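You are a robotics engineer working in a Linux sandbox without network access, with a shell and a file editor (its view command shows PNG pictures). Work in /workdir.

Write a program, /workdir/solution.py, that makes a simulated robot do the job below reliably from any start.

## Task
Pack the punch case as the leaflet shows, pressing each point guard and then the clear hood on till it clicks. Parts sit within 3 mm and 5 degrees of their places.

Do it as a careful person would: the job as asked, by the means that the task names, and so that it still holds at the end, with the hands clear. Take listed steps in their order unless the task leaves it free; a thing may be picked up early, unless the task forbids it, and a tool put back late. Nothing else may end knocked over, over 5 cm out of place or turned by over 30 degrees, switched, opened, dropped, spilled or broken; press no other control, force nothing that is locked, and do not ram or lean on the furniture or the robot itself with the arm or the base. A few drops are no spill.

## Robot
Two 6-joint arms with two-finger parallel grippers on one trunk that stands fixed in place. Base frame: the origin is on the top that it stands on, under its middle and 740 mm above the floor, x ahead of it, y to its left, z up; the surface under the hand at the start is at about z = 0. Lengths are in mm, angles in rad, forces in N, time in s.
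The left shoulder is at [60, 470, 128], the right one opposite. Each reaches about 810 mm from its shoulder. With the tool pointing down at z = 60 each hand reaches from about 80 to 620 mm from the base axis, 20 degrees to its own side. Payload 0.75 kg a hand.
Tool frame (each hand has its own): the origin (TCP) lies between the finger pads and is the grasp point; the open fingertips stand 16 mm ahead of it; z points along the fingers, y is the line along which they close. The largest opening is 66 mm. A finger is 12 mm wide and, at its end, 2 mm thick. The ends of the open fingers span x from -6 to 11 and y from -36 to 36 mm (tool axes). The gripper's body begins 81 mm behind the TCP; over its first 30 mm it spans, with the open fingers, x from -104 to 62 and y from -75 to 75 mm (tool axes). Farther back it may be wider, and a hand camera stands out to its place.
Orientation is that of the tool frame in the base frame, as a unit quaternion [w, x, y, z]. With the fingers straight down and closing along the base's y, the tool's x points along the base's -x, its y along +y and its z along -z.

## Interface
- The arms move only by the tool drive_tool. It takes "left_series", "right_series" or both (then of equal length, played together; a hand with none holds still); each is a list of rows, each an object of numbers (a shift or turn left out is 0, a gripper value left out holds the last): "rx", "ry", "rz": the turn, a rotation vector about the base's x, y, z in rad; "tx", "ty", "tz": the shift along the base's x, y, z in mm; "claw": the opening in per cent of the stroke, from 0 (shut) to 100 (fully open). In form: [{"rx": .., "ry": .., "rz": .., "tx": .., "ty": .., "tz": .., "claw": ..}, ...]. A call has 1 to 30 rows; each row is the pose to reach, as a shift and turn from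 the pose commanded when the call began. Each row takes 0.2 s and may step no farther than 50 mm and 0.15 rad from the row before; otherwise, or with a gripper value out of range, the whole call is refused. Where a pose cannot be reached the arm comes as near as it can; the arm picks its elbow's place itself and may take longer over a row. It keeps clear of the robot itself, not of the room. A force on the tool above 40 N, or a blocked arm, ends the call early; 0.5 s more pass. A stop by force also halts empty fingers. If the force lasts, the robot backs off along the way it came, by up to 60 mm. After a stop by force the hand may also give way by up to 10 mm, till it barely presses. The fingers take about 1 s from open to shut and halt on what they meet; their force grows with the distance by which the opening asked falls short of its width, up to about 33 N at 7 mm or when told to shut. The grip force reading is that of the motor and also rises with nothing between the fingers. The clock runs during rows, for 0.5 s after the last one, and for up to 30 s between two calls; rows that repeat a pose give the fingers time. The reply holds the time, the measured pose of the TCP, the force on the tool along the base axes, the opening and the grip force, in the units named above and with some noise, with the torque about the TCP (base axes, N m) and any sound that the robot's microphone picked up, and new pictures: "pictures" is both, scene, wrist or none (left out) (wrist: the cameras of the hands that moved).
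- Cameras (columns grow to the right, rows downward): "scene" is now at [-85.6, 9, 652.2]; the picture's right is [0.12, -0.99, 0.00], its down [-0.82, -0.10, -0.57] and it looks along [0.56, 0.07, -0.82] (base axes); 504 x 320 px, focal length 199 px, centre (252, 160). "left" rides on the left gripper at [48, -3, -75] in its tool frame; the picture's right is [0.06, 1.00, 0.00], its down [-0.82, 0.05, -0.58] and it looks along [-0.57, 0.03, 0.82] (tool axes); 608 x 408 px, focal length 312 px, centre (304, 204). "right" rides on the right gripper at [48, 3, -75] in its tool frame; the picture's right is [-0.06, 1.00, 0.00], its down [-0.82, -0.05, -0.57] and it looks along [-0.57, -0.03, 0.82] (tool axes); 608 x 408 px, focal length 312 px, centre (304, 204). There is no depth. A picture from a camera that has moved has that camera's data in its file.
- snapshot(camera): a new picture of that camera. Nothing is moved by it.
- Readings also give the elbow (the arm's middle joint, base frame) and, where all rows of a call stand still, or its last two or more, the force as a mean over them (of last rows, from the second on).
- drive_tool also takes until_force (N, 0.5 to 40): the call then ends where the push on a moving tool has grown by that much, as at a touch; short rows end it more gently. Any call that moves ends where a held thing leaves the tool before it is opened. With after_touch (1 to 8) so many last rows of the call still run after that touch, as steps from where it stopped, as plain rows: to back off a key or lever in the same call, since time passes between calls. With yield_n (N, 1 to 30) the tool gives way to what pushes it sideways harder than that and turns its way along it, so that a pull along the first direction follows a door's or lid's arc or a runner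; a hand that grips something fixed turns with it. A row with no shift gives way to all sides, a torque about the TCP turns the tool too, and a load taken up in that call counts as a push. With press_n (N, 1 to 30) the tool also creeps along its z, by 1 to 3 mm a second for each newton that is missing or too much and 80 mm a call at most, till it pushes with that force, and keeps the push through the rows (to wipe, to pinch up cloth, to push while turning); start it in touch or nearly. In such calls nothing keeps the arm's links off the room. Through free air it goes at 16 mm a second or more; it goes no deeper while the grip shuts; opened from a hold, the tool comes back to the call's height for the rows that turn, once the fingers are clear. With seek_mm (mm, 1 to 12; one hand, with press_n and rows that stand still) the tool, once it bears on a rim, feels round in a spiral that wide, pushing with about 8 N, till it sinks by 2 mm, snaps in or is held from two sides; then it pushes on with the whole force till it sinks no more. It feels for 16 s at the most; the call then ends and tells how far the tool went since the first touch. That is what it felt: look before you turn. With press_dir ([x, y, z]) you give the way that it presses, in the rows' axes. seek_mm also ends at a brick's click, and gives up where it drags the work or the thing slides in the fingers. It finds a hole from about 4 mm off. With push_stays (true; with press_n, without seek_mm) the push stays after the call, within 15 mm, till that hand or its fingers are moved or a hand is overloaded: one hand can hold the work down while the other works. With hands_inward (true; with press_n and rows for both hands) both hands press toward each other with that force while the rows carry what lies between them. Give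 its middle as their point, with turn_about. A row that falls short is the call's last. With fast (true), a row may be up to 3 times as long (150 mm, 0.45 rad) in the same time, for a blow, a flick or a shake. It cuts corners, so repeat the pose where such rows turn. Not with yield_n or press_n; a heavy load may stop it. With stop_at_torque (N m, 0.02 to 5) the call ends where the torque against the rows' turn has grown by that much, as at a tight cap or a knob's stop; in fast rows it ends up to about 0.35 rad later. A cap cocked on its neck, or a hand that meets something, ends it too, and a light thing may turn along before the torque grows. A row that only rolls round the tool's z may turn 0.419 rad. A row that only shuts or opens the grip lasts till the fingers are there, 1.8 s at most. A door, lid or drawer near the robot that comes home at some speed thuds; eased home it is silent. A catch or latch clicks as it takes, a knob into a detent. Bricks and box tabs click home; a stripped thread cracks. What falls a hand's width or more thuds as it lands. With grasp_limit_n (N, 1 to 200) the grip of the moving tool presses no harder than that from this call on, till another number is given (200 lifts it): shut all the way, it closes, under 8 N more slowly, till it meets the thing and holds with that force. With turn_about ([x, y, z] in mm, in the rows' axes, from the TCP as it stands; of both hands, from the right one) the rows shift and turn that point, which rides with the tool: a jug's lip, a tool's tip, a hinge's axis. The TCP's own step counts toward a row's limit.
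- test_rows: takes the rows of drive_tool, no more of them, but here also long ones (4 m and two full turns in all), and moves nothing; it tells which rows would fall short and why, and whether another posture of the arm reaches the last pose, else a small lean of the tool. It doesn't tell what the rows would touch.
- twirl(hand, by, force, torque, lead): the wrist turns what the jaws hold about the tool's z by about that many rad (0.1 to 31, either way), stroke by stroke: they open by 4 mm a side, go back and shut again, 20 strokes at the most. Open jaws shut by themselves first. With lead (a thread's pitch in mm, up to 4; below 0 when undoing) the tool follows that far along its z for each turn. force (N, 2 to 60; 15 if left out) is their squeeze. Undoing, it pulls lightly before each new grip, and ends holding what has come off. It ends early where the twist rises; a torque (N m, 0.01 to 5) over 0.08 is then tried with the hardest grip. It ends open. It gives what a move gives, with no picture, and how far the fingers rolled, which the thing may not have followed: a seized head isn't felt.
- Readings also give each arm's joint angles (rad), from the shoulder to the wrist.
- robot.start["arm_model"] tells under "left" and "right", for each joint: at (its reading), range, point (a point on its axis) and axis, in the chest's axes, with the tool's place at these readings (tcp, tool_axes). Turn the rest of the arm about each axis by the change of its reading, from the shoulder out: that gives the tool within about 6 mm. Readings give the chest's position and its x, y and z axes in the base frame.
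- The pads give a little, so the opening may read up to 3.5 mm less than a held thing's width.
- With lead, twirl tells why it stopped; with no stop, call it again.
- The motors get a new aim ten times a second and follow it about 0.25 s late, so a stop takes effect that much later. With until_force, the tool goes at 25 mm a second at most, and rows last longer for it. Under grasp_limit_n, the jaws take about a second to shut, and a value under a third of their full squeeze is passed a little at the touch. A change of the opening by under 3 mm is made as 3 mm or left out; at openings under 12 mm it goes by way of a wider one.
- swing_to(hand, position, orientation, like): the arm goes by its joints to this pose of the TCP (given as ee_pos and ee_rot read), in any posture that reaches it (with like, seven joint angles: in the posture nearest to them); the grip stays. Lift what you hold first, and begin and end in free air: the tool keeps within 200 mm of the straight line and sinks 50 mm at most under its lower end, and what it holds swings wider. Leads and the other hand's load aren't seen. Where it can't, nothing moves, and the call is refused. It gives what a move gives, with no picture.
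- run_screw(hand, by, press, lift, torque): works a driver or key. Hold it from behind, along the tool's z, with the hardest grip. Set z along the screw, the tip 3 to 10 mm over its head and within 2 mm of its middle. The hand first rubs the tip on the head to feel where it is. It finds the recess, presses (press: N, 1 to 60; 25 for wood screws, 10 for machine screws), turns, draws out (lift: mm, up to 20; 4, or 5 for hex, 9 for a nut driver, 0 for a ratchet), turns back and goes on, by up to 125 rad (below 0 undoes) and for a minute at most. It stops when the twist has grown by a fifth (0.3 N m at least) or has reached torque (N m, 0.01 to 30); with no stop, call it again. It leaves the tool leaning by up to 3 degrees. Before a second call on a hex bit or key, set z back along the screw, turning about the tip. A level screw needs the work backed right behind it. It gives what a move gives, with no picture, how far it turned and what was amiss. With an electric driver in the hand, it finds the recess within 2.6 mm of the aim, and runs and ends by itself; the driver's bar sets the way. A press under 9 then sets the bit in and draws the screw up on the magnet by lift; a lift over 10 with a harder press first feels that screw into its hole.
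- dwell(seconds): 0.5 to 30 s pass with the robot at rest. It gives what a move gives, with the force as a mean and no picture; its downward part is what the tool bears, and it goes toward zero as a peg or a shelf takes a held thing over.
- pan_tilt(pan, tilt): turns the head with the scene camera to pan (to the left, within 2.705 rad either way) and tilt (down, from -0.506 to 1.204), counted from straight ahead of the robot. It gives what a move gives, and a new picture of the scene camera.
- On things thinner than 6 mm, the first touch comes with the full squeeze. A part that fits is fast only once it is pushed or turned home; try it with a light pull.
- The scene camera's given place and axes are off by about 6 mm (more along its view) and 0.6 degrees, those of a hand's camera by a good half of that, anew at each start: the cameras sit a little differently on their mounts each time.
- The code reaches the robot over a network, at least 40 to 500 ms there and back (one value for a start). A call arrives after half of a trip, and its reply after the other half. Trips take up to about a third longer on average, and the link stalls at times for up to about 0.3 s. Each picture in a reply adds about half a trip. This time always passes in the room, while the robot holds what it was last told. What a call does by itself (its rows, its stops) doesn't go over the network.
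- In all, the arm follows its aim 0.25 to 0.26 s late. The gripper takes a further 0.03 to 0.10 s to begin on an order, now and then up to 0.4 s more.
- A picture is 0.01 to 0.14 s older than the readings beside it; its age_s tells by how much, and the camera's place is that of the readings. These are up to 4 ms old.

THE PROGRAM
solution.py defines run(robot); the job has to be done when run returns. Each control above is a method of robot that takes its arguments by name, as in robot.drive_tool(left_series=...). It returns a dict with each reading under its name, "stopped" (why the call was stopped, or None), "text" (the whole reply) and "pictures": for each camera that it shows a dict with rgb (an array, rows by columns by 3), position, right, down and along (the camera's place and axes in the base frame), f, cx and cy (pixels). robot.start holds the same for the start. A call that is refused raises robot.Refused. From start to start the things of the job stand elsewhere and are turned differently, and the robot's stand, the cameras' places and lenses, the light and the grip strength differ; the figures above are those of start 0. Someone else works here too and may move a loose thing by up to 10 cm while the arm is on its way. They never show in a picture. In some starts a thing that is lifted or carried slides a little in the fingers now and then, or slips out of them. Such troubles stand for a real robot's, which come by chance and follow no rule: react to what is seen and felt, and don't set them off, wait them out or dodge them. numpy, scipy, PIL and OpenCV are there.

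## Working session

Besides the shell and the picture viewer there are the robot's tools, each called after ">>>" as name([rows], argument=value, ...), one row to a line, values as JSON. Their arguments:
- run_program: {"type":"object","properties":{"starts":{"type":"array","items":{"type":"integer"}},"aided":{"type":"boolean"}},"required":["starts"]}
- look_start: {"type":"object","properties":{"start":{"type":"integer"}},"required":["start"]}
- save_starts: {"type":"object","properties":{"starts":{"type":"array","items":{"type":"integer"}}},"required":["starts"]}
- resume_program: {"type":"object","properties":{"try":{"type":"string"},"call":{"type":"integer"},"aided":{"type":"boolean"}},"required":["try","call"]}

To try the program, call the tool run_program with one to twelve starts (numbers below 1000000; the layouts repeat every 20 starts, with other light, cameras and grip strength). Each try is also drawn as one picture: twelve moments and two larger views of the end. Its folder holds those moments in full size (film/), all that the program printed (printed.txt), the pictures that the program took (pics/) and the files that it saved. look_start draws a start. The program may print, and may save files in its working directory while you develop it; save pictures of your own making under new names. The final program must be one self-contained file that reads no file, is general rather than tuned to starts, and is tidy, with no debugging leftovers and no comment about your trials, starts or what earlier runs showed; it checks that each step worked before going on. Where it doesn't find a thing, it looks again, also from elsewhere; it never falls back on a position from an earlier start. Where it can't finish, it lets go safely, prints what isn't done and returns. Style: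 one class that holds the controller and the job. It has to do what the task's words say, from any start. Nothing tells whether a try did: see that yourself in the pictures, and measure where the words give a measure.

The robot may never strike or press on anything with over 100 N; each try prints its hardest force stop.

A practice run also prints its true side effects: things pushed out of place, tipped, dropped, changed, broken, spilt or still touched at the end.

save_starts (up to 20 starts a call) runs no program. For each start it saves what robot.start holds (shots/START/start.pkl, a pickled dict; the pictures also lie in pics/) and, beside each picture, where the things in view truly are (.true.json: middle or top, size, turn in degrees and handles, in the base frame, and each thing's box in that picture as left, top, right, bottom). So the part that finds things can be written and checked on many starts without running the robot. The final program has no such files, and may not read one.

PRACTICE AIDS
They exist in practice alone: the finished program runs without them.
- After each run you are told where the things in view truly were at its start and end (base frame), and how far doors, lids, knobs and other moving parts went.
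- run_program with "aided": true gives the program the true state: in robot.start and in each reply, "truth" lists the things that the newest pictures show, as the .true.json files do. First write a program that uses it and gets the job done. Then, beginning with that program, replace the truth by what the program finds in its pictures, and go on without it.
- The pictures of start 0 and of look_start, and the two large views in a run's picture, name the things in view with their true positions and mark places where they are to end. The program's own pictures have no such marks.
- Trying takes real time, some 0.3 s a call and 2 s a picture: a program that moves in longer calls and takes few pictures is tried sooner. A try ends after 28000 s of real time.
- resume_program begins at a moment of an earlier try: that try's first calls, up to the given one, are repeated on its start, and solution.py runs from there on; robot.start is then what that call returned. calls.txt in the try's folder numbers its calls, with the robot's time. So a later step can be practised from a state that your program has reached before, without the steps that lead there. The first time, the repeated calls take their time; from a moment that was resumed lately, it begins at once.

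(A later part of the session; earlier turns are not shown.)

```bash
cd /workdir; cat src/a_head.py src/b_geom.py src/c_view.py src/d_room.py
```

```text
"""Packs the punch case: six punches, six point guards, the canister, then the clear hood.

Lengths are in mm. The world frame lies on the table under the middle of the case's foot,
x away from the robot, y along the row of holes, z up. Both arms are calibrated against the
board and the foot from their own pictures, and every part is measured again just before it
is taken, while it is held, and after it is let go.
"""
from types import SimpleNamespace as Bag

import cv2
import numpy as np
from scipy.spatial.transform import Rotation

HANDS = ("left", "right")
UP = np.array([0.0, 0.0, 1.0])
DEG = np.pi / 180


# ---------------------------------------------------------------- geometry

def norm(v):
    return np.linalg.norm(v, axis=-1)


def unit(v):
    v = np.asarray(v, float)
    return v / np.maximum(norm(v)[..., None], 1e-12)


def cross(a, b):
    a, b = np.asarray(a), np.asarray(b)
    return np.stack([a[..., 1] * b[..., 2] - a[..., 2] * b[..., 1],
                     a[..., 2] * b[..., 0] - a[..., 0] * b[..., 2],
                     a[..., 0] * b[..., 1] - a[..., 1] * b[..., 0]], -1)


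def turn(vector):
    """Rotation matrices of rotation vectors."""
    vector = np.asarray(vector, float)
    skew = cross(np.eye(3), unit(vector)[..., None, :])
    size = norm(vector)[..., None, None]
    return np.eye(3) + np.sin(size) * skew + (1 - np.cos(size)) * skew @ skew


def turn_of(matrix):
    return Rotation.from_matrix(matrix).as_rotvec()


def back(matrix):
    return np.swapaxes(matrix, -1, -2)


def apply(matrix, vector):
    return (matrix @ np.asarray(vector, float)[..., None])[..., 0]


def angle(a, b):
    return np.arccos(np.clip((unit(a) * unit(b)).sum(-1), -1, 1))


def spin(a, i, j):
    """Rotations by a that take base axis i towards base axis j."""
    matrix = np.zeros(np.shape(a) + (3, 3))
    matrix[..., 3 - i - j, 3 - i - j] = 1
    matrix[..., i, i] = matrix[..., j, j] = np.cos(a)
    matrix[..., j, i], matrix[..., i, j] = np.sin(a), -np.sin(a)
    return matrix


def rot_x(a):
    return spin(a, 1, 2)


def rot_y(a):
    return spin(a, 2, 0)


def rot_z(a):
    return spin(a, 0, 1)


def heading(a):
    return rot_z(a)[..., 0]


def tool_axes(yaw, lean=0.0):
    """Tool pointing down, its camera behind it as seen along yaw; lean tips it towards yaw."""
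    return rot_z(yaw) @ np.diag([-1.0, 1.0, -1.0]) @ rot_y(-np.asarray(lean))


def align(a, b):
    """The shortest rotation that takes direction a to direction b."""
    return turn(unit(cross(a, b)) * angle(a, b)[..., None])


def frame_of(axis):
    """Axes whose z is the given direction; y is level unless z is about upright."""
    y = unit(cross(np.where(np.abs(axis[..., 2:]) < 0.95, UP, [-1.0, 0, 0]), axis))
    return np.stack([cross(y, axis), y, axis], -1)


def grid(*values):
    """All combinations of the values, as one flat array for each."""
    return [v.ravel() for v in np.meshgrid(*values, indexing="ij")]


# ---------------------------------------------------------------- the arms

SIDE = {"left": -1.0, "right": 1.0}
# The elbow stays well bent: in a straight arm the joints' friction reads as a large force.
JOINT_LOW = np.array([-0.15, -1.7, 0.82, -2.9, 0.3, -2.95])
JOINT_HIGH = np.array([2.9, 1.15, 2.9, 2.9, 2.12, 2.95])
UPPER_ARM = np.array([59.55, 0.0, 300.0])
FOREARM, HAND_LENGTH = 300.0, 199.8
STROKE = 66.0
# What a calibration holds: joint offsets, turn and shift of the shoulder, and of the camera.
CALIBRATION_SPREAD = np.r_[np.array([1.2, 1, 1, 3, 2, 3]) * DEG, [0.5 * DEG] * 3, 12, 12, 3,
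                           [0.35 * DEG] * 3, 3, 3, 3]


def shoulder(hand):
    return np.array([60.0, -470.0 * SIDE[hand], 128.0])


def forward(hand, q):
    """The arm in the base frame at these readings: tool, elbow, wrist and the joints' lines."""
    s, q = SIDE[hand], np.moveaxis(q, -1, 0)
    waist = rot_z(s * q[0])
    upper = waist @ rot_y(q[1])
    fore = upper @ rot_y(q[2])
    rolled = fore @ rot_z(s * q[3])
    axes = rolled @ rot_y(q[4]) @ rot_z(s * q[5])
    elbow = shoulder(hand) + upper @ UPPER_ARM
    wrist = elbow + FOREARM * fore[..., 2]
    lines = [s * waist[..., 2], waist[..., 1], waist[..., 1], s * fore[..., 2], rolled[..., 1], s * axes[..., 2]]
    return Bag(tcp=wrist + HAND_LENGTH * axes[..., 2], axes=axes, elbow=elbow, wrist=wrist,
               lines=np.stack(lines, -2))


def jacobian(hand, q):
    a, top = forward(hand, q), shoulder(hand)
    return np.vstack([cross(a.lines, a.tcp - [top, top, a.elbow, a.wrist, a.wrist, a.wrist]).T, a.lines.T])


def inverse(hand, tcp, axes):
    """Joint angles with the elbow up and the wrist bent forward; NaN out of reach."""
    s = SIDE[hand]
    w = tcp - HAND_LENGTH * axes[..., 2] - shoulder(hand)
    upper, kink = norm(UPPER_ARM), np.arctan2(UPPER_ARM[0], UPPER_ARM[2])
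    c = (norm(w) ** 2 - upper ** 2 - FOREARM ** 2) / (2 * upper * FOREARM)
    bend, waist = np.arccos(np.where(np.abs(c) < 1, c, np.nan)), np.arctan2(w[..., 1], w[..., 0])
    lift = (np.arctan2(norm(w[..., :2]), w[..., 2]) - kink
            - np.arctan2(FOREARM * np.sin(bend), upper + FOREARM * c))
    m = back(rot_z(waist) @ rot_y(lift + bend + kink)) @ axes
    return np.stack([s * waist, lift, bend + kink, s * np.arctan2(m[..., 1, 2], m[..., 0, 2]),
                     np.arccos(np.clip(m[..., 2, 2], -1, 1)), s * np.arctan2(m[..., 2, 1], -m[..., 2, 0])], -1)


def joint_room(q):
    """How far the joints are from the ends of their working range; negative beyond."""
    return np.nan_to_num(np.minimum(q - JOINT_LOW, JOINT_HIGH - q).min(-1), nan=-9)


def read_joints(hand, reply):
    """The joint angles, sharpened by the finer reading of the tool's pose."""
    q = np.delete(np.array(reply[hand + "_joint angles"], float), 2)
    w, x, y, z = reply[hand + "_ee_rot"]
    a = forward(hand, q)
    miss = np.r_[reply[hand + "_ee_pos"] - a.tcp, turn_of(Rotation.from_quat([x, y, z, w]).as_matrix() @ a.axes.T)]
    weight = 1 / np.array([0.08] * 3 + [0.0007] * 3)
    j = jacobian(hand, q) * weight[:, None]
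    return q + np.linalg.solve(j.T @ j + np.eye(6) / 0.0006 ** 2, j.T @ (miss * weight))


def true_arm(arm, q, fit=None):
    """Where tool, elbow and wrist truly are in the world when the joints read q."""
    fit = arm.fit if fit is None else fit
    a, top = forward(arm.hand, q + fit[:6]), shoulder(arm.hand)
    axes, origin = arm.world.axes.T @ turn(fit[6:9]), (top + fit[9:12] - arm.world.origin) @ arm.world.axes
    tcp, elbow, wrist = (origin + (p - top) @ axes.T for p in (a.tcp, a.elbow, a.wrist))
    return Bag(tcp=tcp, axes=axes @ a.axes, elbow=elbow, wrist=wrist, shoulder=origin)


def true_camera(arm, q, fit=None):
    fit = arm.fit if fit is None else fit
    a = true_arm(arm, q, fit)
    return a.tcp + a.axes @ (arm.lens_at + fit[15:18]), a.axes @ arm.lens_axes @ turn(fit[12:15])


def joints_for(arm, tcp, axes):
    """The readings at which the tool truly has this pose in the world; NaN out of reach."""
    tip, top = turn(arm.fit[6:9]), shoulder(arm.hand)
    in_base = tcp @ arm.world.axes.T + arm.world.origin
    return inverse(arm.hand, top + (in_base - top - arm.fit[9:12]) @ tip, tip.T @ arm.world.axes @ axes) - arm.fit[:6]


def camera_slope(arm, q):
    """How the camera's turn and place change with each number of the calibration."""
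    at, axes = true_camera(arm, q)
    slope = np.zeros((6, 18))
    for k, step in enumerate(CALIBRATION_SPREAD * 1e-3):
        at2, axes2 = true_camera(arm, q, arm.fit + np.eye(18)[k] * step)
        m = axes2 @ axes.T
        slope[:, k] = np.r_[m[2, 1], m[0, 2], m[1, 0], at2 - at] / step
    return slope


# How far a moving joint trails its aim, the least step it can make, and how its landing scatters.
FRICTION = np.array([2.3, 13.5, 7.0, 2.2, 3.2, 2.5]) * 1e-3
LEAST_STEP = np.array([4.5, 0.0, 0.0, 4.5, 4.5, 4.5]) * 1e-3
SCATTER = np.array([1.5, 0.7, 0.7, 1.5, 1.5, 2.0]) * 1e-3
STIFFNESS = np.array([146, 240, 240, 80, 120, 24]) * 1e3
# How far each joint gives under the weight of the bracket, the hand, the forearm and the upper arm.
GIVE = np.array([[0, 0, 0, 0], [0, 1.5, 13, 20], [0, 1.5, 5, 0],
                 [-1, 8, 0, 0], [-1, 6.5, 0, 0], [-8, 0, 0, 0]]) * 1e-3


def droop(hand, q):
    """How far the aims must lie from the joints to carry the links."""
    a = forward(hand, q)
    levers = np.stack([a.axes[..., 0], a.axes[..., 2], unit(a.wrist - a.elbow), unit(a.elbow - shoulder(hand))], -2)
    return (a.lines @ back(cross(levers, UP)) * GIVE).sum(-1)


def paced(hand, start, end, step=38.0):
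    """Rows on the straight line between two sets of joint angles, easing in and out."""
    share = np.linspace(0, 1, 25)
    a = forward(hand, start + (end - start) * share[:, None])
    rows = np.maximum(norm(np.diff(a.tcp, axis=0)) / step, norm(turn_of(a.axes[1:] @ back(a.axes[:-1]))) / 0.095)
    rows = np.r_[0, np.cumsum(np.maximum(rows, np.abs(end - start).max() / 24 / 0.12) + 1e-9)]
    count = int(np.ceil(rows[-1])) + 3
    speed = np.minimum(np.minimum(np.arange(count) + 1, count - np.arange(count)), 4)
    return start + (end - start) * np.interp(np.cumsum(speed) / speed.sum() * rows[-1], rows, share)[:, None]


def in_short_steps(aims):
    """Pairs of an arm and its rows, with rows put in where any of the arms would step too far."""
    paths, counts = [np.vstack([arm.aim, rows]) for arm, rows in aims], 1
    for (arm, _), path in zip(aims, paths):
        a = forward(arm.hand, path)
        steps = np.maximum(norm(np.diff(a.tcp, axis=0)) / 44, norm(turn_of(a.axes[1:] @ back(a.axes[:-1]))) / 0.13)
        counts = np.maximum(counts, np.ceil(steps).astype(int))
    return [(arm, np.vstack([np.linspace(a, b, n + 1)[1:] for a, b, n in zip(path, path[1:], counts)]))
            for (arm, _), path in zip(aims, paths)]


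def best_nudge(slope, miss, scatter):
    """The joint steps that are likely to leave the least of a miss, moving only the joints worth it."""
    best = (np.inf, None)
    for code in range(1, 64):
        free, steps = (code >> np.arange(6)) & 1 > 0, np.zeros(6)
        cost = (norm(slope.T * scatter[:, None])[free] ** 2).sum()
        for _ in range(2):
            some = slope[:, free]
            steps[free] = np.linalg.solve(some.T @ some + 100 * np.eye(free.sum()),
                                          some.T @ (miss - slope[:, ~free] @ steps[~free]))
            short = free & (np.abs(steps) < LEAST_STEP)
            steps[short] = np.copysign(LEAST_STEP, steps)[short]
            free = free & ~short
        best = min(best, (cost + norm(miss - slope @ steps) ** 2, steps), key=lambda pair: pair[0])
    return best[1]


# ---------------------------------------------------------------- pictures

def project(view, points):
    local = (np.asarray(points, float) - view.at) @ view.axes
    return local[..., :2] / np.maximum(local[..., 2:], 1e-3) * view.f + view.centre


def depth(view, points):
    return (np.asarray(points, float) - view.at) @ view.axes[:, 2]


def ray(view, pixel):
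    flat = (np.asarray(pixel, float) - view.centre) / view.f
    return np.concatenate([flat, np.ones(flat.shape[:-1] + (1,))], -1) @ view.axes.T


def on_level(view, pixel, z):
    way = ray(view, pixel)
    return view.at + way * (z - view.at[2]) / np.minimum(way[..., 2:], -1e-3)


def sample(image, pixels):
    """The image's values at pixels of any shape."""
    flat = np.asarray(pixels, np.float32).reshape(-1, 2)
    rows = -(-len(flat) // 1024)
    if rows == 0:
        return np.zeros(pixels.shape[:-1] + image.shape[2:], image.dtype)
    grid = np.zeros((rows * 1024, 2), np.float32)
    grid[:len(flat)] = np.clip(flat, -9, 9999)
    out = cv2.remap(image, grid.reshape(rows, 1024, 2), None, cv2.INTER_LINEAR)
    return out.reshape((-1,) + image.shape[2:])[:len(flat)].reshape(pixels.shape[:-1] + image.shape[2:])


def in_sight(view, pixels):
    """True where pixels lie in the picture and not behind the hand's own fingers."""
    return sample(view.clear, pixels) > 250


def visible(view, points, blockers=()):
    """True where the picture shows these points, as far as the robot and the blockers go."""
    seen = in_sight(view, project(view, points)) & (depth(view, points) > 20)
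    for solid in (*view.blockers, *blockers):
        seen &= ~hides(solid, view.at, points)
    return seen


def new_view(picture):
    rgb = cv2.GaussianBlur(picture["rgb"].astype(np.float32) / 255, (0, 0), 0.7)
    clear = np.pad(np.full(np.subtract(rgb.shape[:2], 2), 255, np.uint8), 1)
    return Bag(rgb=rgb, clear=clear, blockers=[], screens=[], f=picture["f"], at=np.array(picture["position"], float),
               centre=np.array([picture["cx"], picture["cy"]]) - 0.5,
               axes=Rotation.from_matrix(np.c_[picture["right"], picture["down"], picture["along"]]).as_matrix())


def finger_mask(arm, opening):
    """The part of a hand's picture that its own fingers leave clear."""
    lens = Bag(at=arm.lens_at + arm.fit[15:18], axes=arm.lens_axes @ turn(arm.fit[12:15]),
               f=arm.lens.f, centre=arm.lens.centre)
    fingers = np.zeros_like(arm.lens.clear)
    for side in (-1, 1):
        corners = np.array([[(x, side * (opening / 2 + y), z) for x in (x0, x1) for y in (inner, outer)]
                            for z, x0, x1, inner, outer in FINGER])
        for pair in zip(corners, corners[1:]):
            cv2.fillConvexPoly(fingers, cv2.convexHull(np.int32(project(lens, np.vstack(pair)))), 255)
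    size = 2 * int(4 + 6 * np.sqrt(arm.spread.diagonal()[15:].max())) + 1
    return arm.lens.clear & ~cv2.dilate(fingers, cv2.getStructuringElement(cv2.MORPH_ELLIPSE, (size, size)))


def normals_in(view, points, tangents):
    """Pixels of points on edges, and the unit normals of those edges in the picture."""
    pixels = project(view, points)
    way = unit(project(view, points + 0.1 * tangents) - pixels)
    return pixels, np.stack([way[:, 1], -way[:, 0]], 1)


def peaks(response, offsets):
    """For each row the place and height of its highest peak; height 0 if it is at an end."""
    rows, k = np.arange(len(response)), response[:, 1:-1].argmax(1) + 1
    a, b, c = response[rows, k - 1], response[rows, k], response[rows, k + 1]
    fine = np.clip(0.5 * (a - c) / np.minimum(a - 2 * b + c, -1e-9), -0.5, 0.5)
    return offsets[k] + fine * (offsets[1] - offsets[0]), np.where((b >= a) & (b >= c), b, 0)


# ---------------------------------------------------------------- the board and the foot

BOARD_TOP, FOOT_TOP = 12.0, 42.0
HOLES = np.array([[0.0, 87.0 - 29.0 * k, FOOT_TOP] for k in range(7)])
RING_RADII, RING_WIDTH = (9.6, 9.6, 11.1, 11.1, 12.6, 12.6, 13.6), 2.8
RING, CREAM, BLUE = range(3)


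def fixed_edges():
    """Points on the rings, and on the edges of stops, rack and board with the brighter side to the left.

    The outward direction is that of the upright face under an edge; zero where there is none.
    """
    rows = []
    for hole, radius in zip(HOLES, RING_RADII):
        for a in np.arange(30) * np.pi / 15:
            rows.append([*(hole + radius * heading(a)), *heading(a + np.pi / 2), 0, 0, 0, RING])
< truncated lines 364-383 >
...ily taken for those of a part."""
    mask, around = np.zeros_like(view.clear), heading(np.arange(24) * np.pi / 12)
    for hole, radius in zip(HOLES, RING_RADII):
        if depth(view, hole) > 40:
            rims = [np.int32(8 * project(view, hole + (radius + way * RING_WIDTH / 2) * around)) for way in (-1, 1)]
            cv2.fillPoly(mask, rims, 255, shift=3)
    return cv2.dilate(mask, np.ones((3, 3)))


def edge_shades(rgb):
    """Three shades in which rings, cream and the blue board are brighter than what is round them."""
    r, g, b = np.moveaxis(rgb, -1, 0)
    return np.stack([np.maximum(np.maximum(r, g), b), r, 2 * (b - r) / (r + g + b + 0.15)], -1)


def edges_in(view, margin=0):
    points, tangents, outward, kinds = FIXED_EDGES
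    face_shows = ((view.at - points) * outward).sum(1) > 0
    pixels = project(view, points)
    keep = (depth(view, points) > 25) & (np.abs(pixels - view.centre) < view.centre + margin).all(1)
    for solid in view.blockers + view.screens:
        keep &= ~hides(solid, view.at, points)
    return points[keep], tangents[keep], kinds[keep], face_shows[keep]


def rough_turn(view, reach):
    """Turns the camera, by up to reach, to where the fixed edges meet most of the picture's."""
    points, tangents, kinds, _ = edges_in(view, 30)
    points = points + (kinds == RING)[:, None] * cross(tangents, UP) * RING_WIDTH / 2
    normals = normals_in(view, points, tangents)[1]
    shades = edge_shades(view.rgb)
    soft = cv2.GaussianBlur(shades, (0, 0), 3.0 * view.f / 312)
    soft[..., RING] = cv2.GaussianBlur(shades[..., RING], (0, 0), 1.5 * view.f / 312)
    slopes = np.stack([cv2.Sobel(soft, -1, 1, 0), cv2.Sobel(soft, -1, 0, 1)], -1) * (view.clear > 250)[..., None, None]
    steps = np.arange(-reach, reach + 1e-6, 0.5 * DEG)
    turns = np.array([(a, b, c) for a in steps for b in steps for c in steps[len(steps) // 2 % 2::2]])
    tries = view.axes @ Rotation.from_rotvec(turns).as_matrix()
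    scores = []
    for some in np.array_split(tries, len(tries) // 500 + 1):
        local = (points - view.at) @ some
        pixels = np.rint(local[..., :2] / local[..., 2:] * view.f + view.centre).astype(int)
        inside = ((pixels >= 0) & (pixels < view.clear.shape[::-1])).all(-1)
        pixels *= inside[..., None]
        meets = (slopes[pixels[..., 1], pixels[..., 0], kinds] * normals).sum(-1) * inside
        scores.append(np.clip(meets, -0.25, 0.25).sum(1))
    view.axes = tries[np.concatenate(scores).argmax()]


def locate_camera(view, spread, reaches):
    """Fits the view's pose to the fixed edges, given the covariance of its turn and place.

    Returns the information that the picture holds on the pose, its pull away from the fitted
    pose, and the counts of edge points that agree and that were looked for.
    """
    at0, axes0, prior = view.at, view.axes, np.linalg.inv(spread)
    info, pull, agree, sought = np.zeros((6, 6)), np.zeros(6), 0, 0
    for reach in reaches:
        points, tangents, kinds, face_shows = edges_in(view)
        keep = ~face_shows | (reach > 3)
        points, tangents, kinds = points[keep], tangents[keep], kinds[keep]
        pixels, normals = normals_in(view, points, tangents)
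        offsets = np.arange(-reach - 1, reach + 1.01, 0.5)
        lines = pixels[:, None] + normals[:, None] * offsets[:, None]
        seen = in_sight(view, lines).all(1)
        if seen.sum() < 8:
            break
        ring = kinds == RING
        rim = project(view, points + cross(tangents, UP) * RING_WIDTH / 2) - pixels
        rim = (ring * np.maximum(np.abs((rim * normals).sum(1)), 1.3))[:, None, None] * normals[:, None]
        rise, fall = (edge_shades(sample(view.rgb, lines + way * rim))[np.arange(len(kinds)), :, kinds] for way in (-1, 1))
        shades = rise - ring[:, None] * fall
        shift, height = peaks(shades[:, 2:] - shades[:, :-2], offsets[1:-1])
        good = seen & (height > 0.02)
        points, normals, found = points[good], normals[good], (pixels + normals * shift[:, None])[good]
        for _ in range(3):
            miss = ((found - project(view, points)) * normals).sum(1)
            arm, z = points - view.at, depth(view, points)[:, None]
            flat = (project(view, points) - view.centre) / view.f
            grad = view.f / z * (np.c_[normals, -(normals * flat).sum(1)] @ view.axes.T)
            slope = np.c_[cross(grad, arm), -grad]
            weight = 1 / (1 + (miss / (0.25 * reach)) ** 2) / max(1.0, 0.5 * reach) ** 2
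            info, pull = slope.T * weight @ slope, slope.T * weight @ miss
            away = np.r_[turn_of(view.axes @ axes0.T), view.at - at0]
            step = np.linalg.solve(info + prior, pull - prior @ away)
            view.axes, view.at = turn(step[:3]) @ view.axes, view.at + step[3:]
            pull = pull - info @ step
        agree, sought = int((np.abs(miss) < 0.8).sum()), int(seen.sum())
    return info, pull, agree, sought


def locate_world(view):
    """The world frame in the base frame, from a picture of the scene camera; None if not found."""
    x, y = np.arange(-160, 700, 4.0), np.arange(-600, 600, 4.0)
    points = np.stack(grid(x, y, [BOARD_TOP]), -1).reshape(len(x), len(y), 3)
    blue = np.clip(edge_shades(sample(view.rgb, project(view, points)))[..., BLUE] / 0.2, -1, 1)
    u, v = np.arange(-240, 241, 4.0), np.arange(-360, 361, 4.0)
    around = np.stack(grid(u, v, [BOARD_TOP + 2]), -1).reshape(len(u), len(v), 3)
    best = (0.25, None, None)
    for yaw in np.arange(-30, 31, 1.5) * DEG:
        local = around @ rot_z(yaw)
        outside = gap_to(BOARD, local - 3 * UP)
        covered = np.minimum(gap_to(RACK, local), gap_to(BLOCK, local)) < 2
        pattern = np.where((outside < 0) & ~covered, 1.0, -1.0) * ((np.abs(outside) < 30) | covered)
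        pattern[(gap_to(BOARD, local * [1, 1, 0] + 6 * UP) < 0) & (pattern == 0)] = 0.3
        match = cv2.matchTemplate(blue, pattern.astype(np.float32), cv2.TM_CCORR) / np.abs(pattern).sum()
        i, j = np.unravel_index(match.argmax(), match.shape)
        best = max(best, (match[i, j], np.array([x[i] - u[0], y[j] - v[0], 0]), yaw), key=lambda row: row[0])
    _, origin, yaw = best
    if origin is None:
        return None
    seen = Bag(**{**vars(view), "at": (view.at - origin) @ rot_z(yaw), "axes": rot_z(-yaw) @ view.axes})
    spread = np.diag(np.r_[0.6 * DEG, 0.6 * DEG, 2 * DEG, 15, 15, 8] ** 2)
    agree, sought = locate_camera(seen, spread, (5, 4, 3, 2, 1.5))[2:]
    if agree < 60:
        return None
    to_base = view.axes @ seen.axes.T
    origin = view.at - to_base @ seen.at
    return Bag(origin=origin * [1, 1, 0], axes=rot_z(np.arctan2(to_base[1, 0], to_base[0, 0])))


PICTURE_JITTER = np.diag(np.r_[[0.0006] * 3, [0.15] * 3] ** 2)


def sight_of(arm, view):
    """Locates a hand's picture in the world. Returns what that tells of the arm, or None."""
    slope = camera_slope(arm, view.q)
    spread = slope @ arm.spread @ slope.T + PICTURE_JITTER
    doubt = np.sqrt(np.trace(spread[:3, :3]) + np.trace(spread[3:, 3:]) / 250 ** 2)
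    at, axes = true_camera(arm, view.q)
    rough, found = doubt > 0.8 * DEG, []
    for shift in [(0, 0, 0), (1, 1, 0), (-1, 1, 0), (-1, -1, 0), (1, -1, 0)][:5 if rough else 1]:
        view.at, view.axes = at + shift * np.sqrt(spread.diagonal()[3:]), axes
        if rough:
            rough_turn(view, np.ceil(min(3 * doubt, 8 * DEG) / DEG) * DEG)
        reaches = (12, 10, 8, 6, 4, 3, 2, 1.5)[0 if rough else 3 if doubt > 0.3 * DEG else 5:]
        found.append((*locate_camera(view, spread, reaches), view.at, view.axes))
        if found[-1][2] > 0.92 * found[-1][3]:
            break
    info, pull, agree, sought, view.at, view.axes = max(found, key=lambda result: result[2])
    view.agreement = (agree, sought)
    if agree < (120 if rough else 20) or agree < (0.72 if rough else 0.55) * sought:
        view.at, view.axes = at, axes
        return None
    soften = np.linalg.inv(np.eye(6) + info @ PICTURE_JITTER)
    return Bag(q=view.q, slope=slope, info=soften @ info, pull=soften @ pull, at=view.at, axes=view.axes)


def recalibrate(arm):
    """Fits the arm's calibration to all its located pictures; those that disagree count less."""
    q, slopes, infos, pulls, places, axes = (np.array([getattr(sight, name) for sight in arm.sights])
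                                             for name in ("q", "slope", "info", "pull", "at", "axes"))
    for attempt in range(4):
        at, fitted = true_camera(arm, q)
        miss = np.c_[turn_of(axes @ back(fitted)), places - at]
        weights = 1 / (1 + (attempt > 0) * (apply(infos, miss) * miss).sum(1) / 30)
        arm.spread = np.linalg.inv(np.diag(CALIBRATION_SPREAD ** -2.0)
                                   + np.tensordot(weights, back(slopes) @ infos @ slopes, 1))
        pull = weights @ apply(back(slopes), pulls + apply(infos, miss))
        arm.fit = arm.fit + arm.spread @ (pull - arm.fit / CALIBRATION_SPREAD ** 2)


# ---------------------------------------------------------------- what the arms may hit

def box(centre, half, axes=np.eye(3)):
    return Bag(centre=np.array(centre, float), half=np.array(half, float), axes=axes)


def rod(start, end, radius):
    start, end = np.array(start, float), np.array(end, float)
    return box((start + end) / 2, [radius, norm(end - start) / 2], frame_of(unit(end - start)))


def gap_to(solid, points):
    """Distance of points from a box or a rod; negative inside."""
    local = np.abs((points - solid.centre) @ solid.axes)
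    if len(solid.half) == 2:
        local = np.stack([np.hypot(local[..., 0], local[..., 1]), local[..., 2]], -1)
    out = local - solid.half
    return norm(np.maximum(out, 0)) + np.minimum(out.max(-1), 0)


def hides(solid, eye, points):
    """True where the solid stands between the eye and the points."""
    half = solid.half if len(solid.half) == 3 else solid.half[[0, 0, 1]] * [0.9, 0.9, 1]
    start, way = (eye - solid.centre) @ solid.axes, (points - eye) @ solid.axes + 1e-9
    near, far = (-np.sign(way) * half - start) / way, (np.sign(way) * half - start) / way
    return np.maximum(near.max(-1), 0) < np.minimum(far.min(-1), 1 - 1.5 / norm(way))


TABLE = box([0, 0, -50], [1000, 1000, 50])
BOARD = box([20, 0, 6], [130, 290, 6])
RACK = box([0, 205, 17], [44, 66, 5])
BLOCK = box([0, 0, 27], [21.5, 102.5, 15])
BACK_OF_TABLE = box([260, 0, 125], [20, 320, 156], rot_y(30 * DEG))
FLOORS = [TABLE, BOARD]
FIXTURES = FLOORS + [RACK, BLOCK, box([0, 0, 16], [29, 110, 4]),
                     box([0, 0, 14], [37.5, 67, 2.5]), box([0, 0, 14], [17.5, 118.5, 2.5])]


def off_floor(solids):
    return [solid for solid in solids if not any(solid is floor for floor in FLOORS)]


def standing_on_base(world, rods):
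    return [rod((a - world.origin) @ world.axes, (b - world.origin) @ world.axes, r) for a, b, r in rods]


def pedestals(*tiers):
    return [([x, y, 0], [x, y, height], radius) for x, y, _ in map(shoulder, HANDS) for height, radius in tiers]


def robot_stand(world):
    """The camera's mast and the arms' feet."""
    return standing_on_base(world, [([0, 0, 0], [0, 0, 110], 50), ([0, 0, 110], [-85, 0, 650], 36),
                                    *pedestals((22, 105), (170, 66))])


def out_of_bounds(world):
    """Where no hand goes: round the arms' feet, behind the mast, and towards the wall and the table's ends."""
    behind = [box(([x, 0, 0] - world.origin) @ world.axes, [200, y, 1000], world.axes.T) for x, y in ((-250, 280), (-420, 1000))]
    return standing_on_base(world, pedestals((22, 120), (120, 112))) + behind + [
        box([470, 0, 0], [100, 1000, 1000]), box([270, 820, 0], [250, 200, 1000]), box([0, -820, 0], [1000, 200, 130])]


# Sections of a finger in tool axes: z, its span in x, and its span in y beyond the pad's face.
FINGER = np.array([[15, -1, 9, 0, 2], [8, -3, 10, 0.5, 5], [0, -6, 11, 1.3, 8], [-10, -10, 13, 2.5, 13],
                   [-20, -14, 15, 4, 18], [-31, -18, 18, 5, 22], [-43, -23, 25, 6, 26],
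                   [-54, -26, 28, 7, 28], [-66, -20, 20, 7, 29]])
# Balls (x, y, z, radius) that cover the rail, the camera, the bracket and the wrist.
GRIPPER = np.array([[x, y, -86, 17] for x in (-9, 9) for y in (-64, -38, -13, 13, 38, 64)]
                   + [[50, 0, -82, 14], [30, 0, -88, 9], [-28, 0, -100, 20], [-58, 0, -128, 22]]
                   + [[-92, y, z, 24] for y in (-8, 8) for z in (-116, -136)]
                   + [[-5, 0, -118, 30], [0, 0, -160, 36], [0, 0, -200, 42]], float)


def finger_balls(opening):
    z, x0, x1, inner, outer = FINGER.T
    radius, y = (outer - inner) / 2, (opening + inner + outer) / 2
    return np.vstack([np.c_[x, side * y, z, radius] for side in (-1, 1)
                      for x in (x0 + 0.7 * radius, (x0 + x1) / 2, x1 - 0.7 * radius)])


def arm_balls(pose, tool_balls):
    """Centres and radii of the balls on the tool and along the forearm."""
    on_tool = pose.tcp[..., None, :] + tool_balls[:, :3] @ back(pose.axes)
    steps = np.linspace(0, 0.85, 6)[:, None]
    on_forearm = pose.elbow[..., None, :] + steps * (pose.wrist - pose.elbow)[..., None, :]
    return np.concatenate([on_tool, on_forearm], -2), np.r_[tool_balls[:, 3], 50, [38] * 5]


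def arm_solids(pose, opening):
    """The whole arm as a few boxes and rods."""
    blocks = [([0, 0, -86], [22, 78, 13]), ([40, 0, -83], [22, 9, 10]), ([-57, 0, -126], [58, 25, 31])]
    for side in (-1, 1):
        blocks += [([x, side * (opening / 2 + y), z], half) for x, y, z, half in
                   ((3, 5, 7, [9, 4.5, 9.5]), (0, 11, -16, [17, 10, 14]), (1, 17, -52, [27, 13, 22]))]
    solids = [box(pose.tcp + pose.axes @ at, half, pose.axes) for at, half in blocks]
    beyond = 35 * unit(pose.wrist - pose.elbow)
    return solids + [rod(pose.tcp - 98 * pose.axes[:, 2], pose.wrist, 36),
                     rod(pose.elbow - beyond, pose.wrist + beyond, 42), rod(pose.shoulder, pose.elbow, 55)]


def clearance(pose, tool_balls, solids, enough=40.0):
    """For each pose the arm's least distance from the solids and from its own forearm."""
    centres, radii = arm_balls(pose, tool_balls)
    least = np.full(centres.shape[:-2], enough)
    middle, span = pose.tcp - 90 * pose.axes[..., 2], (norm(tool_balls[:, :3] + 90 * UP) + tool_balls[:, 3]).max()
    for solid in solids:
        near = gap_to(solid, middle) < span + enough
        near |= (gap_to(solid, centres[..., -6:, :]) < 50 + enough).any(-1)
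        if near.any():
            least[near] = np.minimum(least[near], (gap_to(solid, centres[near]) - radii).min(-1))
    forearm = unit(pose.elbow - pose.wrist)[..., None, :]
    lumps = pose.tcp[..., None, :] + GRIPPER[:-3, :3] @ back(pose.axes) - pose.wrist[..., None, :]
    off_forearm = norm(lumps - forearm * np.maximum((lumps * forearm).sum(-1, keepdims=True), 0))
    own = (off_forearm - GRIPPER[:-3, 3] - 30).min(-1)
    return np.where(own < 0, np.minimum(least, own), least)
```

```bash
cd /workdir; cat src/e_colour.py src/f_things.py
```

```text
# ---------------------------------------------------------------- colours

RED, YELLOW, GREEN, WHITE, MILKY = range(5)
BOARD_COLOUR = np.array([0.33, 0.44, 0.56])
# Sums of red, green and blue that are greater inside a thing of each colour than round it.
TINTS = np.array([[1, -1, 0], [0.5, 0.5, -1], [-0.9, 1.8, -0.9], [0, 0, 0], [0, 0, 1]], np.float32)


def board_colour(view):
    """The board's colour in a picture; None if too little of it shows."""
    points = np.stack(grid(np.r_[-100:-45:9, 50:145:12], np.arange(-280, 285, 12.0), [BOARD_TOP]), -1)
    rgb = sample(view.rgb, project(view, points))[visible(view, points)]
    rgb = rgb[rgb[:, 2] > 1.08 * rgb[:, 0]]
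    return np.median(rgb, 0) if len(rgb) > 25 else None


def balanced(view, pixels):
    return sample(view.rgb, pixels) * view.arm.gain


def shares(rgb):
    """How surely each of these balanced colours is red, yellow or gold, green, white, and milky."""
    r, g, b = np.moveaxis(rgb, -1, 0)
    most = np.maximum(np.maximum(r, g), b)
    u, v = (r - g) / (most + 0.05), (g - b) / (most + 0.05)
    red = np.minimum((u - 0.12) / 0.25, (0.35 - v) / 0.15)
    yellow = np.minimum((v - 0.2) / 0.15, (u + 0.25) / 0.1)
    green = np.minimum((-u - 0.24) / 0.15, (v - 0.08) / 0.15)
    white = np.minimum(np.minimum((0.15 - np.abs(v + 0.04)) / 0.06, (0.16 - np.abs(u + 0.05)) / 0.05), (most - 0.2) / 0.1)
    milky = np.minimum(np.minimum((r / (b + 0.01) - 0.6) / 0.04, (-v - 0.02) / 0.04), (b - 0.45) / 0.12)
    return np.clip(np.stack([red, yellow, green, white, milky], -1), 0, 1)


# ---------------------------------------------------------------- the things

# A thing has a kind, a centre and axes. Its z points the way that is up in the packed case.
# A round kind is made of cylinders: radius, half length, middle along z, rounding, colour.
POINT_HALF, POINT_AT, SHANK_HALF, SHANK_AT = 14.5, 20.5, 19.0, -16.0
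SIZES = (("small", "red", 7.0), ("medium", "yellow", 8.5), ("large", "green", 10.0))
PUNCHES = [Bag(name=f"{size} punch", radius=r, half=35.0, grip_at=-7.0, colour=YELLOW,
               pieces=[(r - 3.3, POINT_HALF, POINT_AT, 0.5, YELLOW), (r, SHANK_HALF, SHANK_AT, 1.5, WHITE)])
           for size, _, r in SIZES]
GUARDS = [Bag(name=f"{colour} guard", radius=r, half=11.5, grip_at=1.0, colour=k, pieces=[(r - 0.3, 11.35, 0.0, 1.2, k)])
          for k, (_, colour, r) in enumerate(SIZES)]
CANISTER = Bag(name="canister", radius=11.1, half=24.0, grip_at=11.0, colour=WHITE, pieces=[(11.1, 24.0, 0.0, 0.8, WHITE)])
HOOD = Bag(name="hood", colour=MILKY, half=40.5, grip_at=20.0, size=np.array([25.5, 106.5, 40.5]))
LEAFLET = Bag(name="leaflet", colour=WHITE, size=np.array([0.0, 210.0, 153.0]))


def new_thing(kind, centre, axes):
    return Bag(kind=kind, centre=np.array(centre, float), axes=axes, support=0.0, facing=False, views=[])


def slot(kind, y, z, entry, steps, free=None, on=None):
    """A place in the case.

    The heights above it are where its part meets the tight fit, through which it is then
    lowered, and where it is clear of everything. A guard's slot is on that of its punch.
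    """
    return Bag(kind=kind, centre=np.array([0.0, y, z]), axes=np.eye(3), entry=entry, steps=steps,
               free=free or entry, on=on, snaps=kind is HOOD or on is not None)


SLOTS = ([slot(PUNCHES[k // 2], HOLES[k, 1], 55.0, 22.0, (10, 5)) for k in range(6)]
         + [slot(GUARDS[k // 2], HOLES[k, 1], 82.5, 19.0, (6, 1.5), on=k) for k in range(6)]
         + [slot(CANISTER, HOLES[6, 1], 44.0, 22.0, (7, 1)), slot(HOOD, 0.0, 60.5, 22.0, (10, 6, 3, 1), free=76.0)])
LAST = len(SLOTS) - 1


def lies(thing):
    return abs(thing.axes[2, 2]) < 0.5


def lengthwise(hood):
    """The yaw of a level frame whose y runs along the hood, to the left."""
    along = hood.axes[:, 1] * np.sign(hood.axes[1, 1])
    return np.arctan2(-along[0], along[1])


def rest_spread(thing):
    """How unsure the pose of a resting thing is: one that lies flat can only turn and slide."""
    flat = abs(thing.axes[2, 2]) > 0.998 or abs(thing.axes[2, 2]) < 0.05
    return spread_of([0.4, 0.4, 5], [2, 2, 0.6]) if flat else spread_of(5, 2)


def skin(thing):
    return thing.centre + skin_of(thing.kind) @ thing.axes.T


def top_of(thing):
    return skin(thing)[:, 2].max()


def solids_of(thing):
    if thing.kind is HOOD:
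        return [box(thing.centre, HOOD.size, thing.axes)]
    if thing.kind is LEAFLET:
        return [box(thing.centre + 19 * thing.axes[:, 0], LEAFLET.size + [20, 2, 4], thing.axes)]
    return [box(thing.centre + at * thing.axes[:, 2], [radius, half + 1.5 * (thing.kind in PUNCHES)], thing.axes)
            for radius, half, at, _, _ in thing.kind.pieces]


def skin_of(kind):
    """A few points spread over a thing's surface, in its own axes."""
    if kind is HOOD:
        return np.stack(grid((-1, 1), (-1, -0.4, 0.4, 1), (-1, 1)), -1) * HOOD.size
    along, around = grid(np.array([-1, 0, 1]) * kind.half, np.arange(8) * np.pi / 4)
    return np.where(along > 0, kind.pieces[0][0], kind.radius)[:, None] * heading(around) + along[:, None] * UP


def held_balls(kind, centre, axes):
    """Balls that cover a thing at this pose in the tool's frame."""
    if kind is HOOD:
        middles, radius = np.stack(grid((-16, 16), np.linspace(-97, 97, 9), (-31, 0, 31)), -1), 11.0
    else:
        middles, radius = np.linspace(-1, 1, 5)[:, None] * (kind.half - 0.8 * kind.radius) * UP, kind.radius + 1
    return np.c_[centre + middles @ axes.T, np.full(len(middles), radius)]


def ground(points, fixtures=FIXTURES):
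    """The height of what lies under these points."""
    height = np.zeros(points.shape[:-1])
    for solid in fixtures:
        over = (np.abs(points - solid.centre)[..., :2] < solid.half[:2]).all(-1)
        height = np.maximum(height, over * (solid.centre[2] + solid.half[2]))
    return height


# A cylinder's outline: which end each point is on (0 for a side), and where along that stretch.
OUTLINE_END = np.repeat([0, 0, -1, 1], 8)
OUTLINE_SIDE = np.repeat([-1, 1, 0, 0], 8)
OUTLINE_SHARE = np.tile(np.linspace(-0.86, 0.86, 8), 4)


def cylinder_outline(eye, centre, axis, radius, half, rim):
    """Points round the outlines of cylinders as the eye sees them, their normals, and which count."""
    along = ((eye - centre) * axis).sum(-1, keepdims=True)
    aside = eye - centre - along * axis
    graze = np.arccos(np.minimum(radius / (norm(aside)[..., None] + 1e-9), 1))
    face_shows = OUTLINE_END * along > half
    around = np.where(face_shows, np.pi - (np.pi - graze) * OUTLINE_SHARE, graze * OUTLINE_SHARE)
    around = np.where(OUTLINE_END == 0, graze * OUTLINE_SIDE, around)[..., None]
    centre, axis, aside = centre[..., None, :], axis[..., None, :], unit(aside)[..., None, :]
    radial = np.cos(around) * aside + np.sin(around) * cross(axis, aside)
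    offsets = np.where(OUTLINE_END == 0, OUTLINE_SHARE, OUTLINE_END)[:, None] * (half - rim) * axis + (radius - rim) * radial
    normals = unit(cross(np.where(OUTLINE_END[:, None] == 0, axis, cross(axis, radial)), centre + offsets - eye))
    normals *= np.sign((normals * offsets).sum(-1, keepdims=True))
    return centre + offsets + rim * normals, normals, face_shows | (graze > 0.6)


def box_edges(size, step):
    """Points along the edges of a box, with the outward directions of the two faces that meet there."""
    rows = []
    for i, j, k in ((0, 1, 2), (1, 2, 0), (2, 0, 1)):
        count = int(2 * size[k] / step)
        for a, b, t in zip(*grid((-1, 1), (-1, 1), (np.arange(count) * 2 + 1) / max(count, 1) - 1)):
            one, two = a * np.eye(3)[i], b * np.eye(3)[j]
            rows.append([(one + two + t * np.eye(3)[k]) * size, one, two])
    return np.moveaxis(np.array(rows), 1, 0)


HOOD.edges = box_edges(HOOD.size, 9)
LEAFLET.edges = box_edges(LEAFLET.size, 12)
LEAFLET.edges = LEAFLET.edges[:, (LEAFLET.edges[0, :, 2] < 0) & (LEAFLET.edges[1:, :, 0].sum(0) < 0)]


def outline(kind, centre, axes, eye):
    """Points on the outline of things of one kind, their normals, which count, and the colour inside."""
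    if kind in (HOOD, LEAFLET):
        points, one, two = (edges @ back(axes) for edges in kind.edges)
        points = points + centre[..., None, :]
        normals = unit(cross(cross(one, two), points - eye))
        if kind is LEAFLET:
            upper, outward = np.ones(points.shape[:-1], bool), one + two + axes[..., None, :, 0]
        else:
            upper = np.maximum(one[..., 2], two[..., 2]) > 0.72
            outward = one * (one[..., 2:] < 0.72) + two * (two[..., 2:] < 0.72)
        normals *= np.sign((normals * outward).sum(-1, keepdims=True))
        shows = [((eye - points) * face).sum(-1) > 0 for face in (one, two)]
        colours = np.where(upper.reshape(-1, upper.shape[-1])[0] & (kind is HOOD), MILKY, WHITE)
        return points, normals, upper | (shows[0] != shows[1]), colours
    found = []
    for radius, half, at, rim, colour in kind.pieces:
        points, normals, counts = cylinder_outline(eye, centre + at * axes[..., 2], axes[..., 2], radius, half, rim)
        found.append((points, normals, counts & (OUTLINE_END * at >= 0), np.full(len(OUTLINE_END), colour)))
    return [np.concatenate(some, axis) for some, axis in zip(zip(*found), (-2, -2, -1, 0))]


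def steps_in(inner, outer, colours):
    """How much the picture falls off from inner to outer colours, on the outline of these colours."""
    fall = inner - outer
    return np.where(colours == WHITE, norm(fall) / 1.7, (fall * TINTS[colours]).sum(-1))


def evidence(kind, centres, axes, views):
    """For each of many poses of a thing, how many points of its outline stand out, and how many could."""
    total, count = 0.0, 0
    for view in views:
        points, normals, counts, colours = outline(kind, centres, axes, view.at)
        width = max(1.6, 1.5 * depth(view, np.mean(centres, 0)) / view.f)
        pixels = [project(view, points + way * width * normals) for way in (-1, 1)]
        inner, outer = (balanced(view, some) for some in pixels)
        score = np.clip(steps_in(inner, outer, colours) / np.where(colours < WHITE, 0.22, 0.1), -1, 1)
        score *= np.where(colours == kind.colour, shares(inner)[..., kind.colour], 0.4)
        counts = counts & in_sight(view, pixels[0]) & in_sight(view, pixels[1])
        counts &= sample(view.rings, (pixels[0] + pixels[1]) / 2) < 128
        total, count = total + (score * counts).sum(-1), count + counts.sum(-1)
    return total, count


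def likeness(kind, centres, axes, views):
    total, count = evidence(kind, centres, axes, views)
    return total / (count + 8)


def cover(kind, centres, axes, views):
    """For each of many poses of a part, how much more of its colour than of others its first piece covers."""
    radius, half, at, rim, colour = kind.pieces[0]
    middles, total = centres + at * axes[..., 2], 0.0
    for view in views:
        middle = project(view, middles)[:, None]
        spokes = project(view, cylinder_outline(view.at, middles, axes[..., 2], radius, half, rim)[0]) - middle
        spokes = np.take_along_axis(spokes, np.arctan2(spokes[..., 1], spokes[..., 0]).argsort(1)[..., None], 1)
        chords = np.roll(spokes, 1, 1) - np.roll(spokes, -1, 1)
        areas = (chords[..., 0] * spokes[..., 1] - chords[..., 1] * spokes[..., 0]) / 4
        rgb = view.rgb * view.arm.gain
        light = np.clip(rgb.max(-1) / 0.3, 0.2, 1)
        votes = (2 * shares(rgb / np.maximum(light, 0.4)[..., None])[..., colour] - 1) * light * (view.clear > 250)
        votes = np.mean([sample(np.float32(votes), middle + np.sqrt(k / 8) * spokes) for k in (1, 3, 5, 7)], 0)
        total = total + (votes * areas).sum(1) * (depth(view, middles.mean(0)) / view.f) ** 2
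    return total / (4 * radius * half)


def fit_pose(thing, views, spread, reaches, blockers):
    """Fits a thing's pose to its outlines, given the covariance of its turn and place.

    Its support becomes the share of the outline that is found where it belongs.
    """
    centre0, axes0, prior = thing.centre, thing.axes, np.linalg.inv(spread)
    thing.support, thing.sought, thing.spread = 0.0, 0, spread
    for reach in reaches:
        rows = [np.zeros((0, 12))]
        for view in views:
            points, normals, counts, colours = outline(thing.kind, thing.centre, thing.axes, view.at)
            counts = counts & visible(view, points, blockers)
            points, normals, colours = points[counts], normals[counts], colours[counts]
            pixel = depth(view, points)[:, None] / view.f
            span = np.ceil(max(reach * view.f / norm(thing.centre - view.at), 2))
            offsets = np.arange(-span - 1, span + 1.01, 0.5)
            lines = project(view, points[:, None] + normals[:, None] * (offsets * pixel)[..., None])
            rgb = balanced(view, lines)
            response = steps_in(rgb[:, :-4], rgb[:, 4:], colours[:, None])
            shift, height = peaks(response * (1 - 0.4 * (offsets[2:-2] / span) ** 2), offsets[2:-2])
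            found = np.clip(height / np.where(colours < WHITE, 0.06, 0.03) - 0.4, 0, 1)
            if thing.kind.colour < WHITE:
                beyond = balanced(view, project(view, points + normals * np.maximum(3.5, 3 * pixel)))
                found *= 1 - 0.7 * shares(beyond)[:, thing.kind.colour] * (colours < WHITE)
            edges = points + normals * shift[:, None] * pixel
            plain = in_sight(view, lines).all(1) & (sample(view.rings, project(view, edges)) < 128)
            rows.append(np.c_[edges, points, normals, pixel, found, colours][plain])
        rows = np.vstack(rows)
        if len(rows) < 8:
            return thing
        edges, normals, pixel, found = rows[:, :3], rows[:, 6:9], rows[:, 9], rows[:, 10]
        local, noise = (rows[:, 3:6] - thing.centre) @ thing.axes, np.hypot(0.5 * pixel, 0.25)
        trust = found * np.where(rows[:, 11] == thing.kind.colour, 1, 0.3)
        for _ in range(4):
            levers = local @ thing.axes.T
            miss = ((edges - thing.centre - levers) * normals).sum(1)
            slope = np.c_[cross(levers, normals), normals]
            width = np.maximum(noise, 0.3 * reach)
            weight = 0.25 * trust / (width ** 2 + miss ** 2)
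            thing.spread = np.linalg.inv(slope.T * weight @ slope + prior)
            away = np.r_[turn_of(thing.axes @ axes0.T), thing.centre - centre0]
            step = thing.spread @ (slope.T * weight @ miss - prior @ away)
            thing.axes, thing.centre = turn(step[:3]) @ thing.axes, thing.centre + step[3:]
        thing.support, thing.sought = (found * np.exp(-0.5 * (miss / (1.5 * noise)) ** 2)).sum() / (len(rows) + 4), len(rows)
    return thing


def spread_of(turns, shifts, axes=np.eye(3)):
    """A covariance from the doubts in turn (degrees) about, and shift along, each of these axes."""
    both = np.kron(np.eye(2), axes)
    return both @ np.diag(np.r_[np.ones(3) * turns * DEG, np.ones(3) * shifts] ** 2) @ both.T


def hollowness(guard, views, blockers):
    """How clearly a bore shows in a guard's lower end and in its upper end.

    Also gives for each end how well the pictures show it; 1 is well enough.
    """
    kind, ring = guard.kind, heading(np.arange(24) * np.pi / 12) @ guard.axes.T
    shifts = np.stack(grid(*[np.arange(-1.5, 1.6, 0.5)] * 2), -1)[:, None] @ guard.axes[:, :2].T
    bore, shown = np.zeros(2), np.zeros(2)
    for end, way in enumerate((-1, 1)):
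        middle = guard.centre + way * kind.half * guard.axes[:, 2]
        for view in views:
            facing = way * unit(view.at - middle) @ guard.axes[:, 2]
            if facing > 0.3 and visible(view, middle + (kind.radius - 2) * ring, blockers).mean() > 0.85:
                rings = np.array([middle + shifts + (kind.radius - inset) * ring for inset in (4.4, 2.3)])
                inner, rim = np.maximum(balanced(view, project(view, rings)) @ (TINTS[kind.colour] + 0.5), 0) + 0.04
                weight = (facing * kind.radius * view.f / norm(view.at - middle) / 7) ** 2
                bore[end] += weight * np.percentile(np.log(rim / inner), 12, axis=1).max()
                shown[end] += weight
    return bore / np.maximum(shown, 1e-6), shown
```

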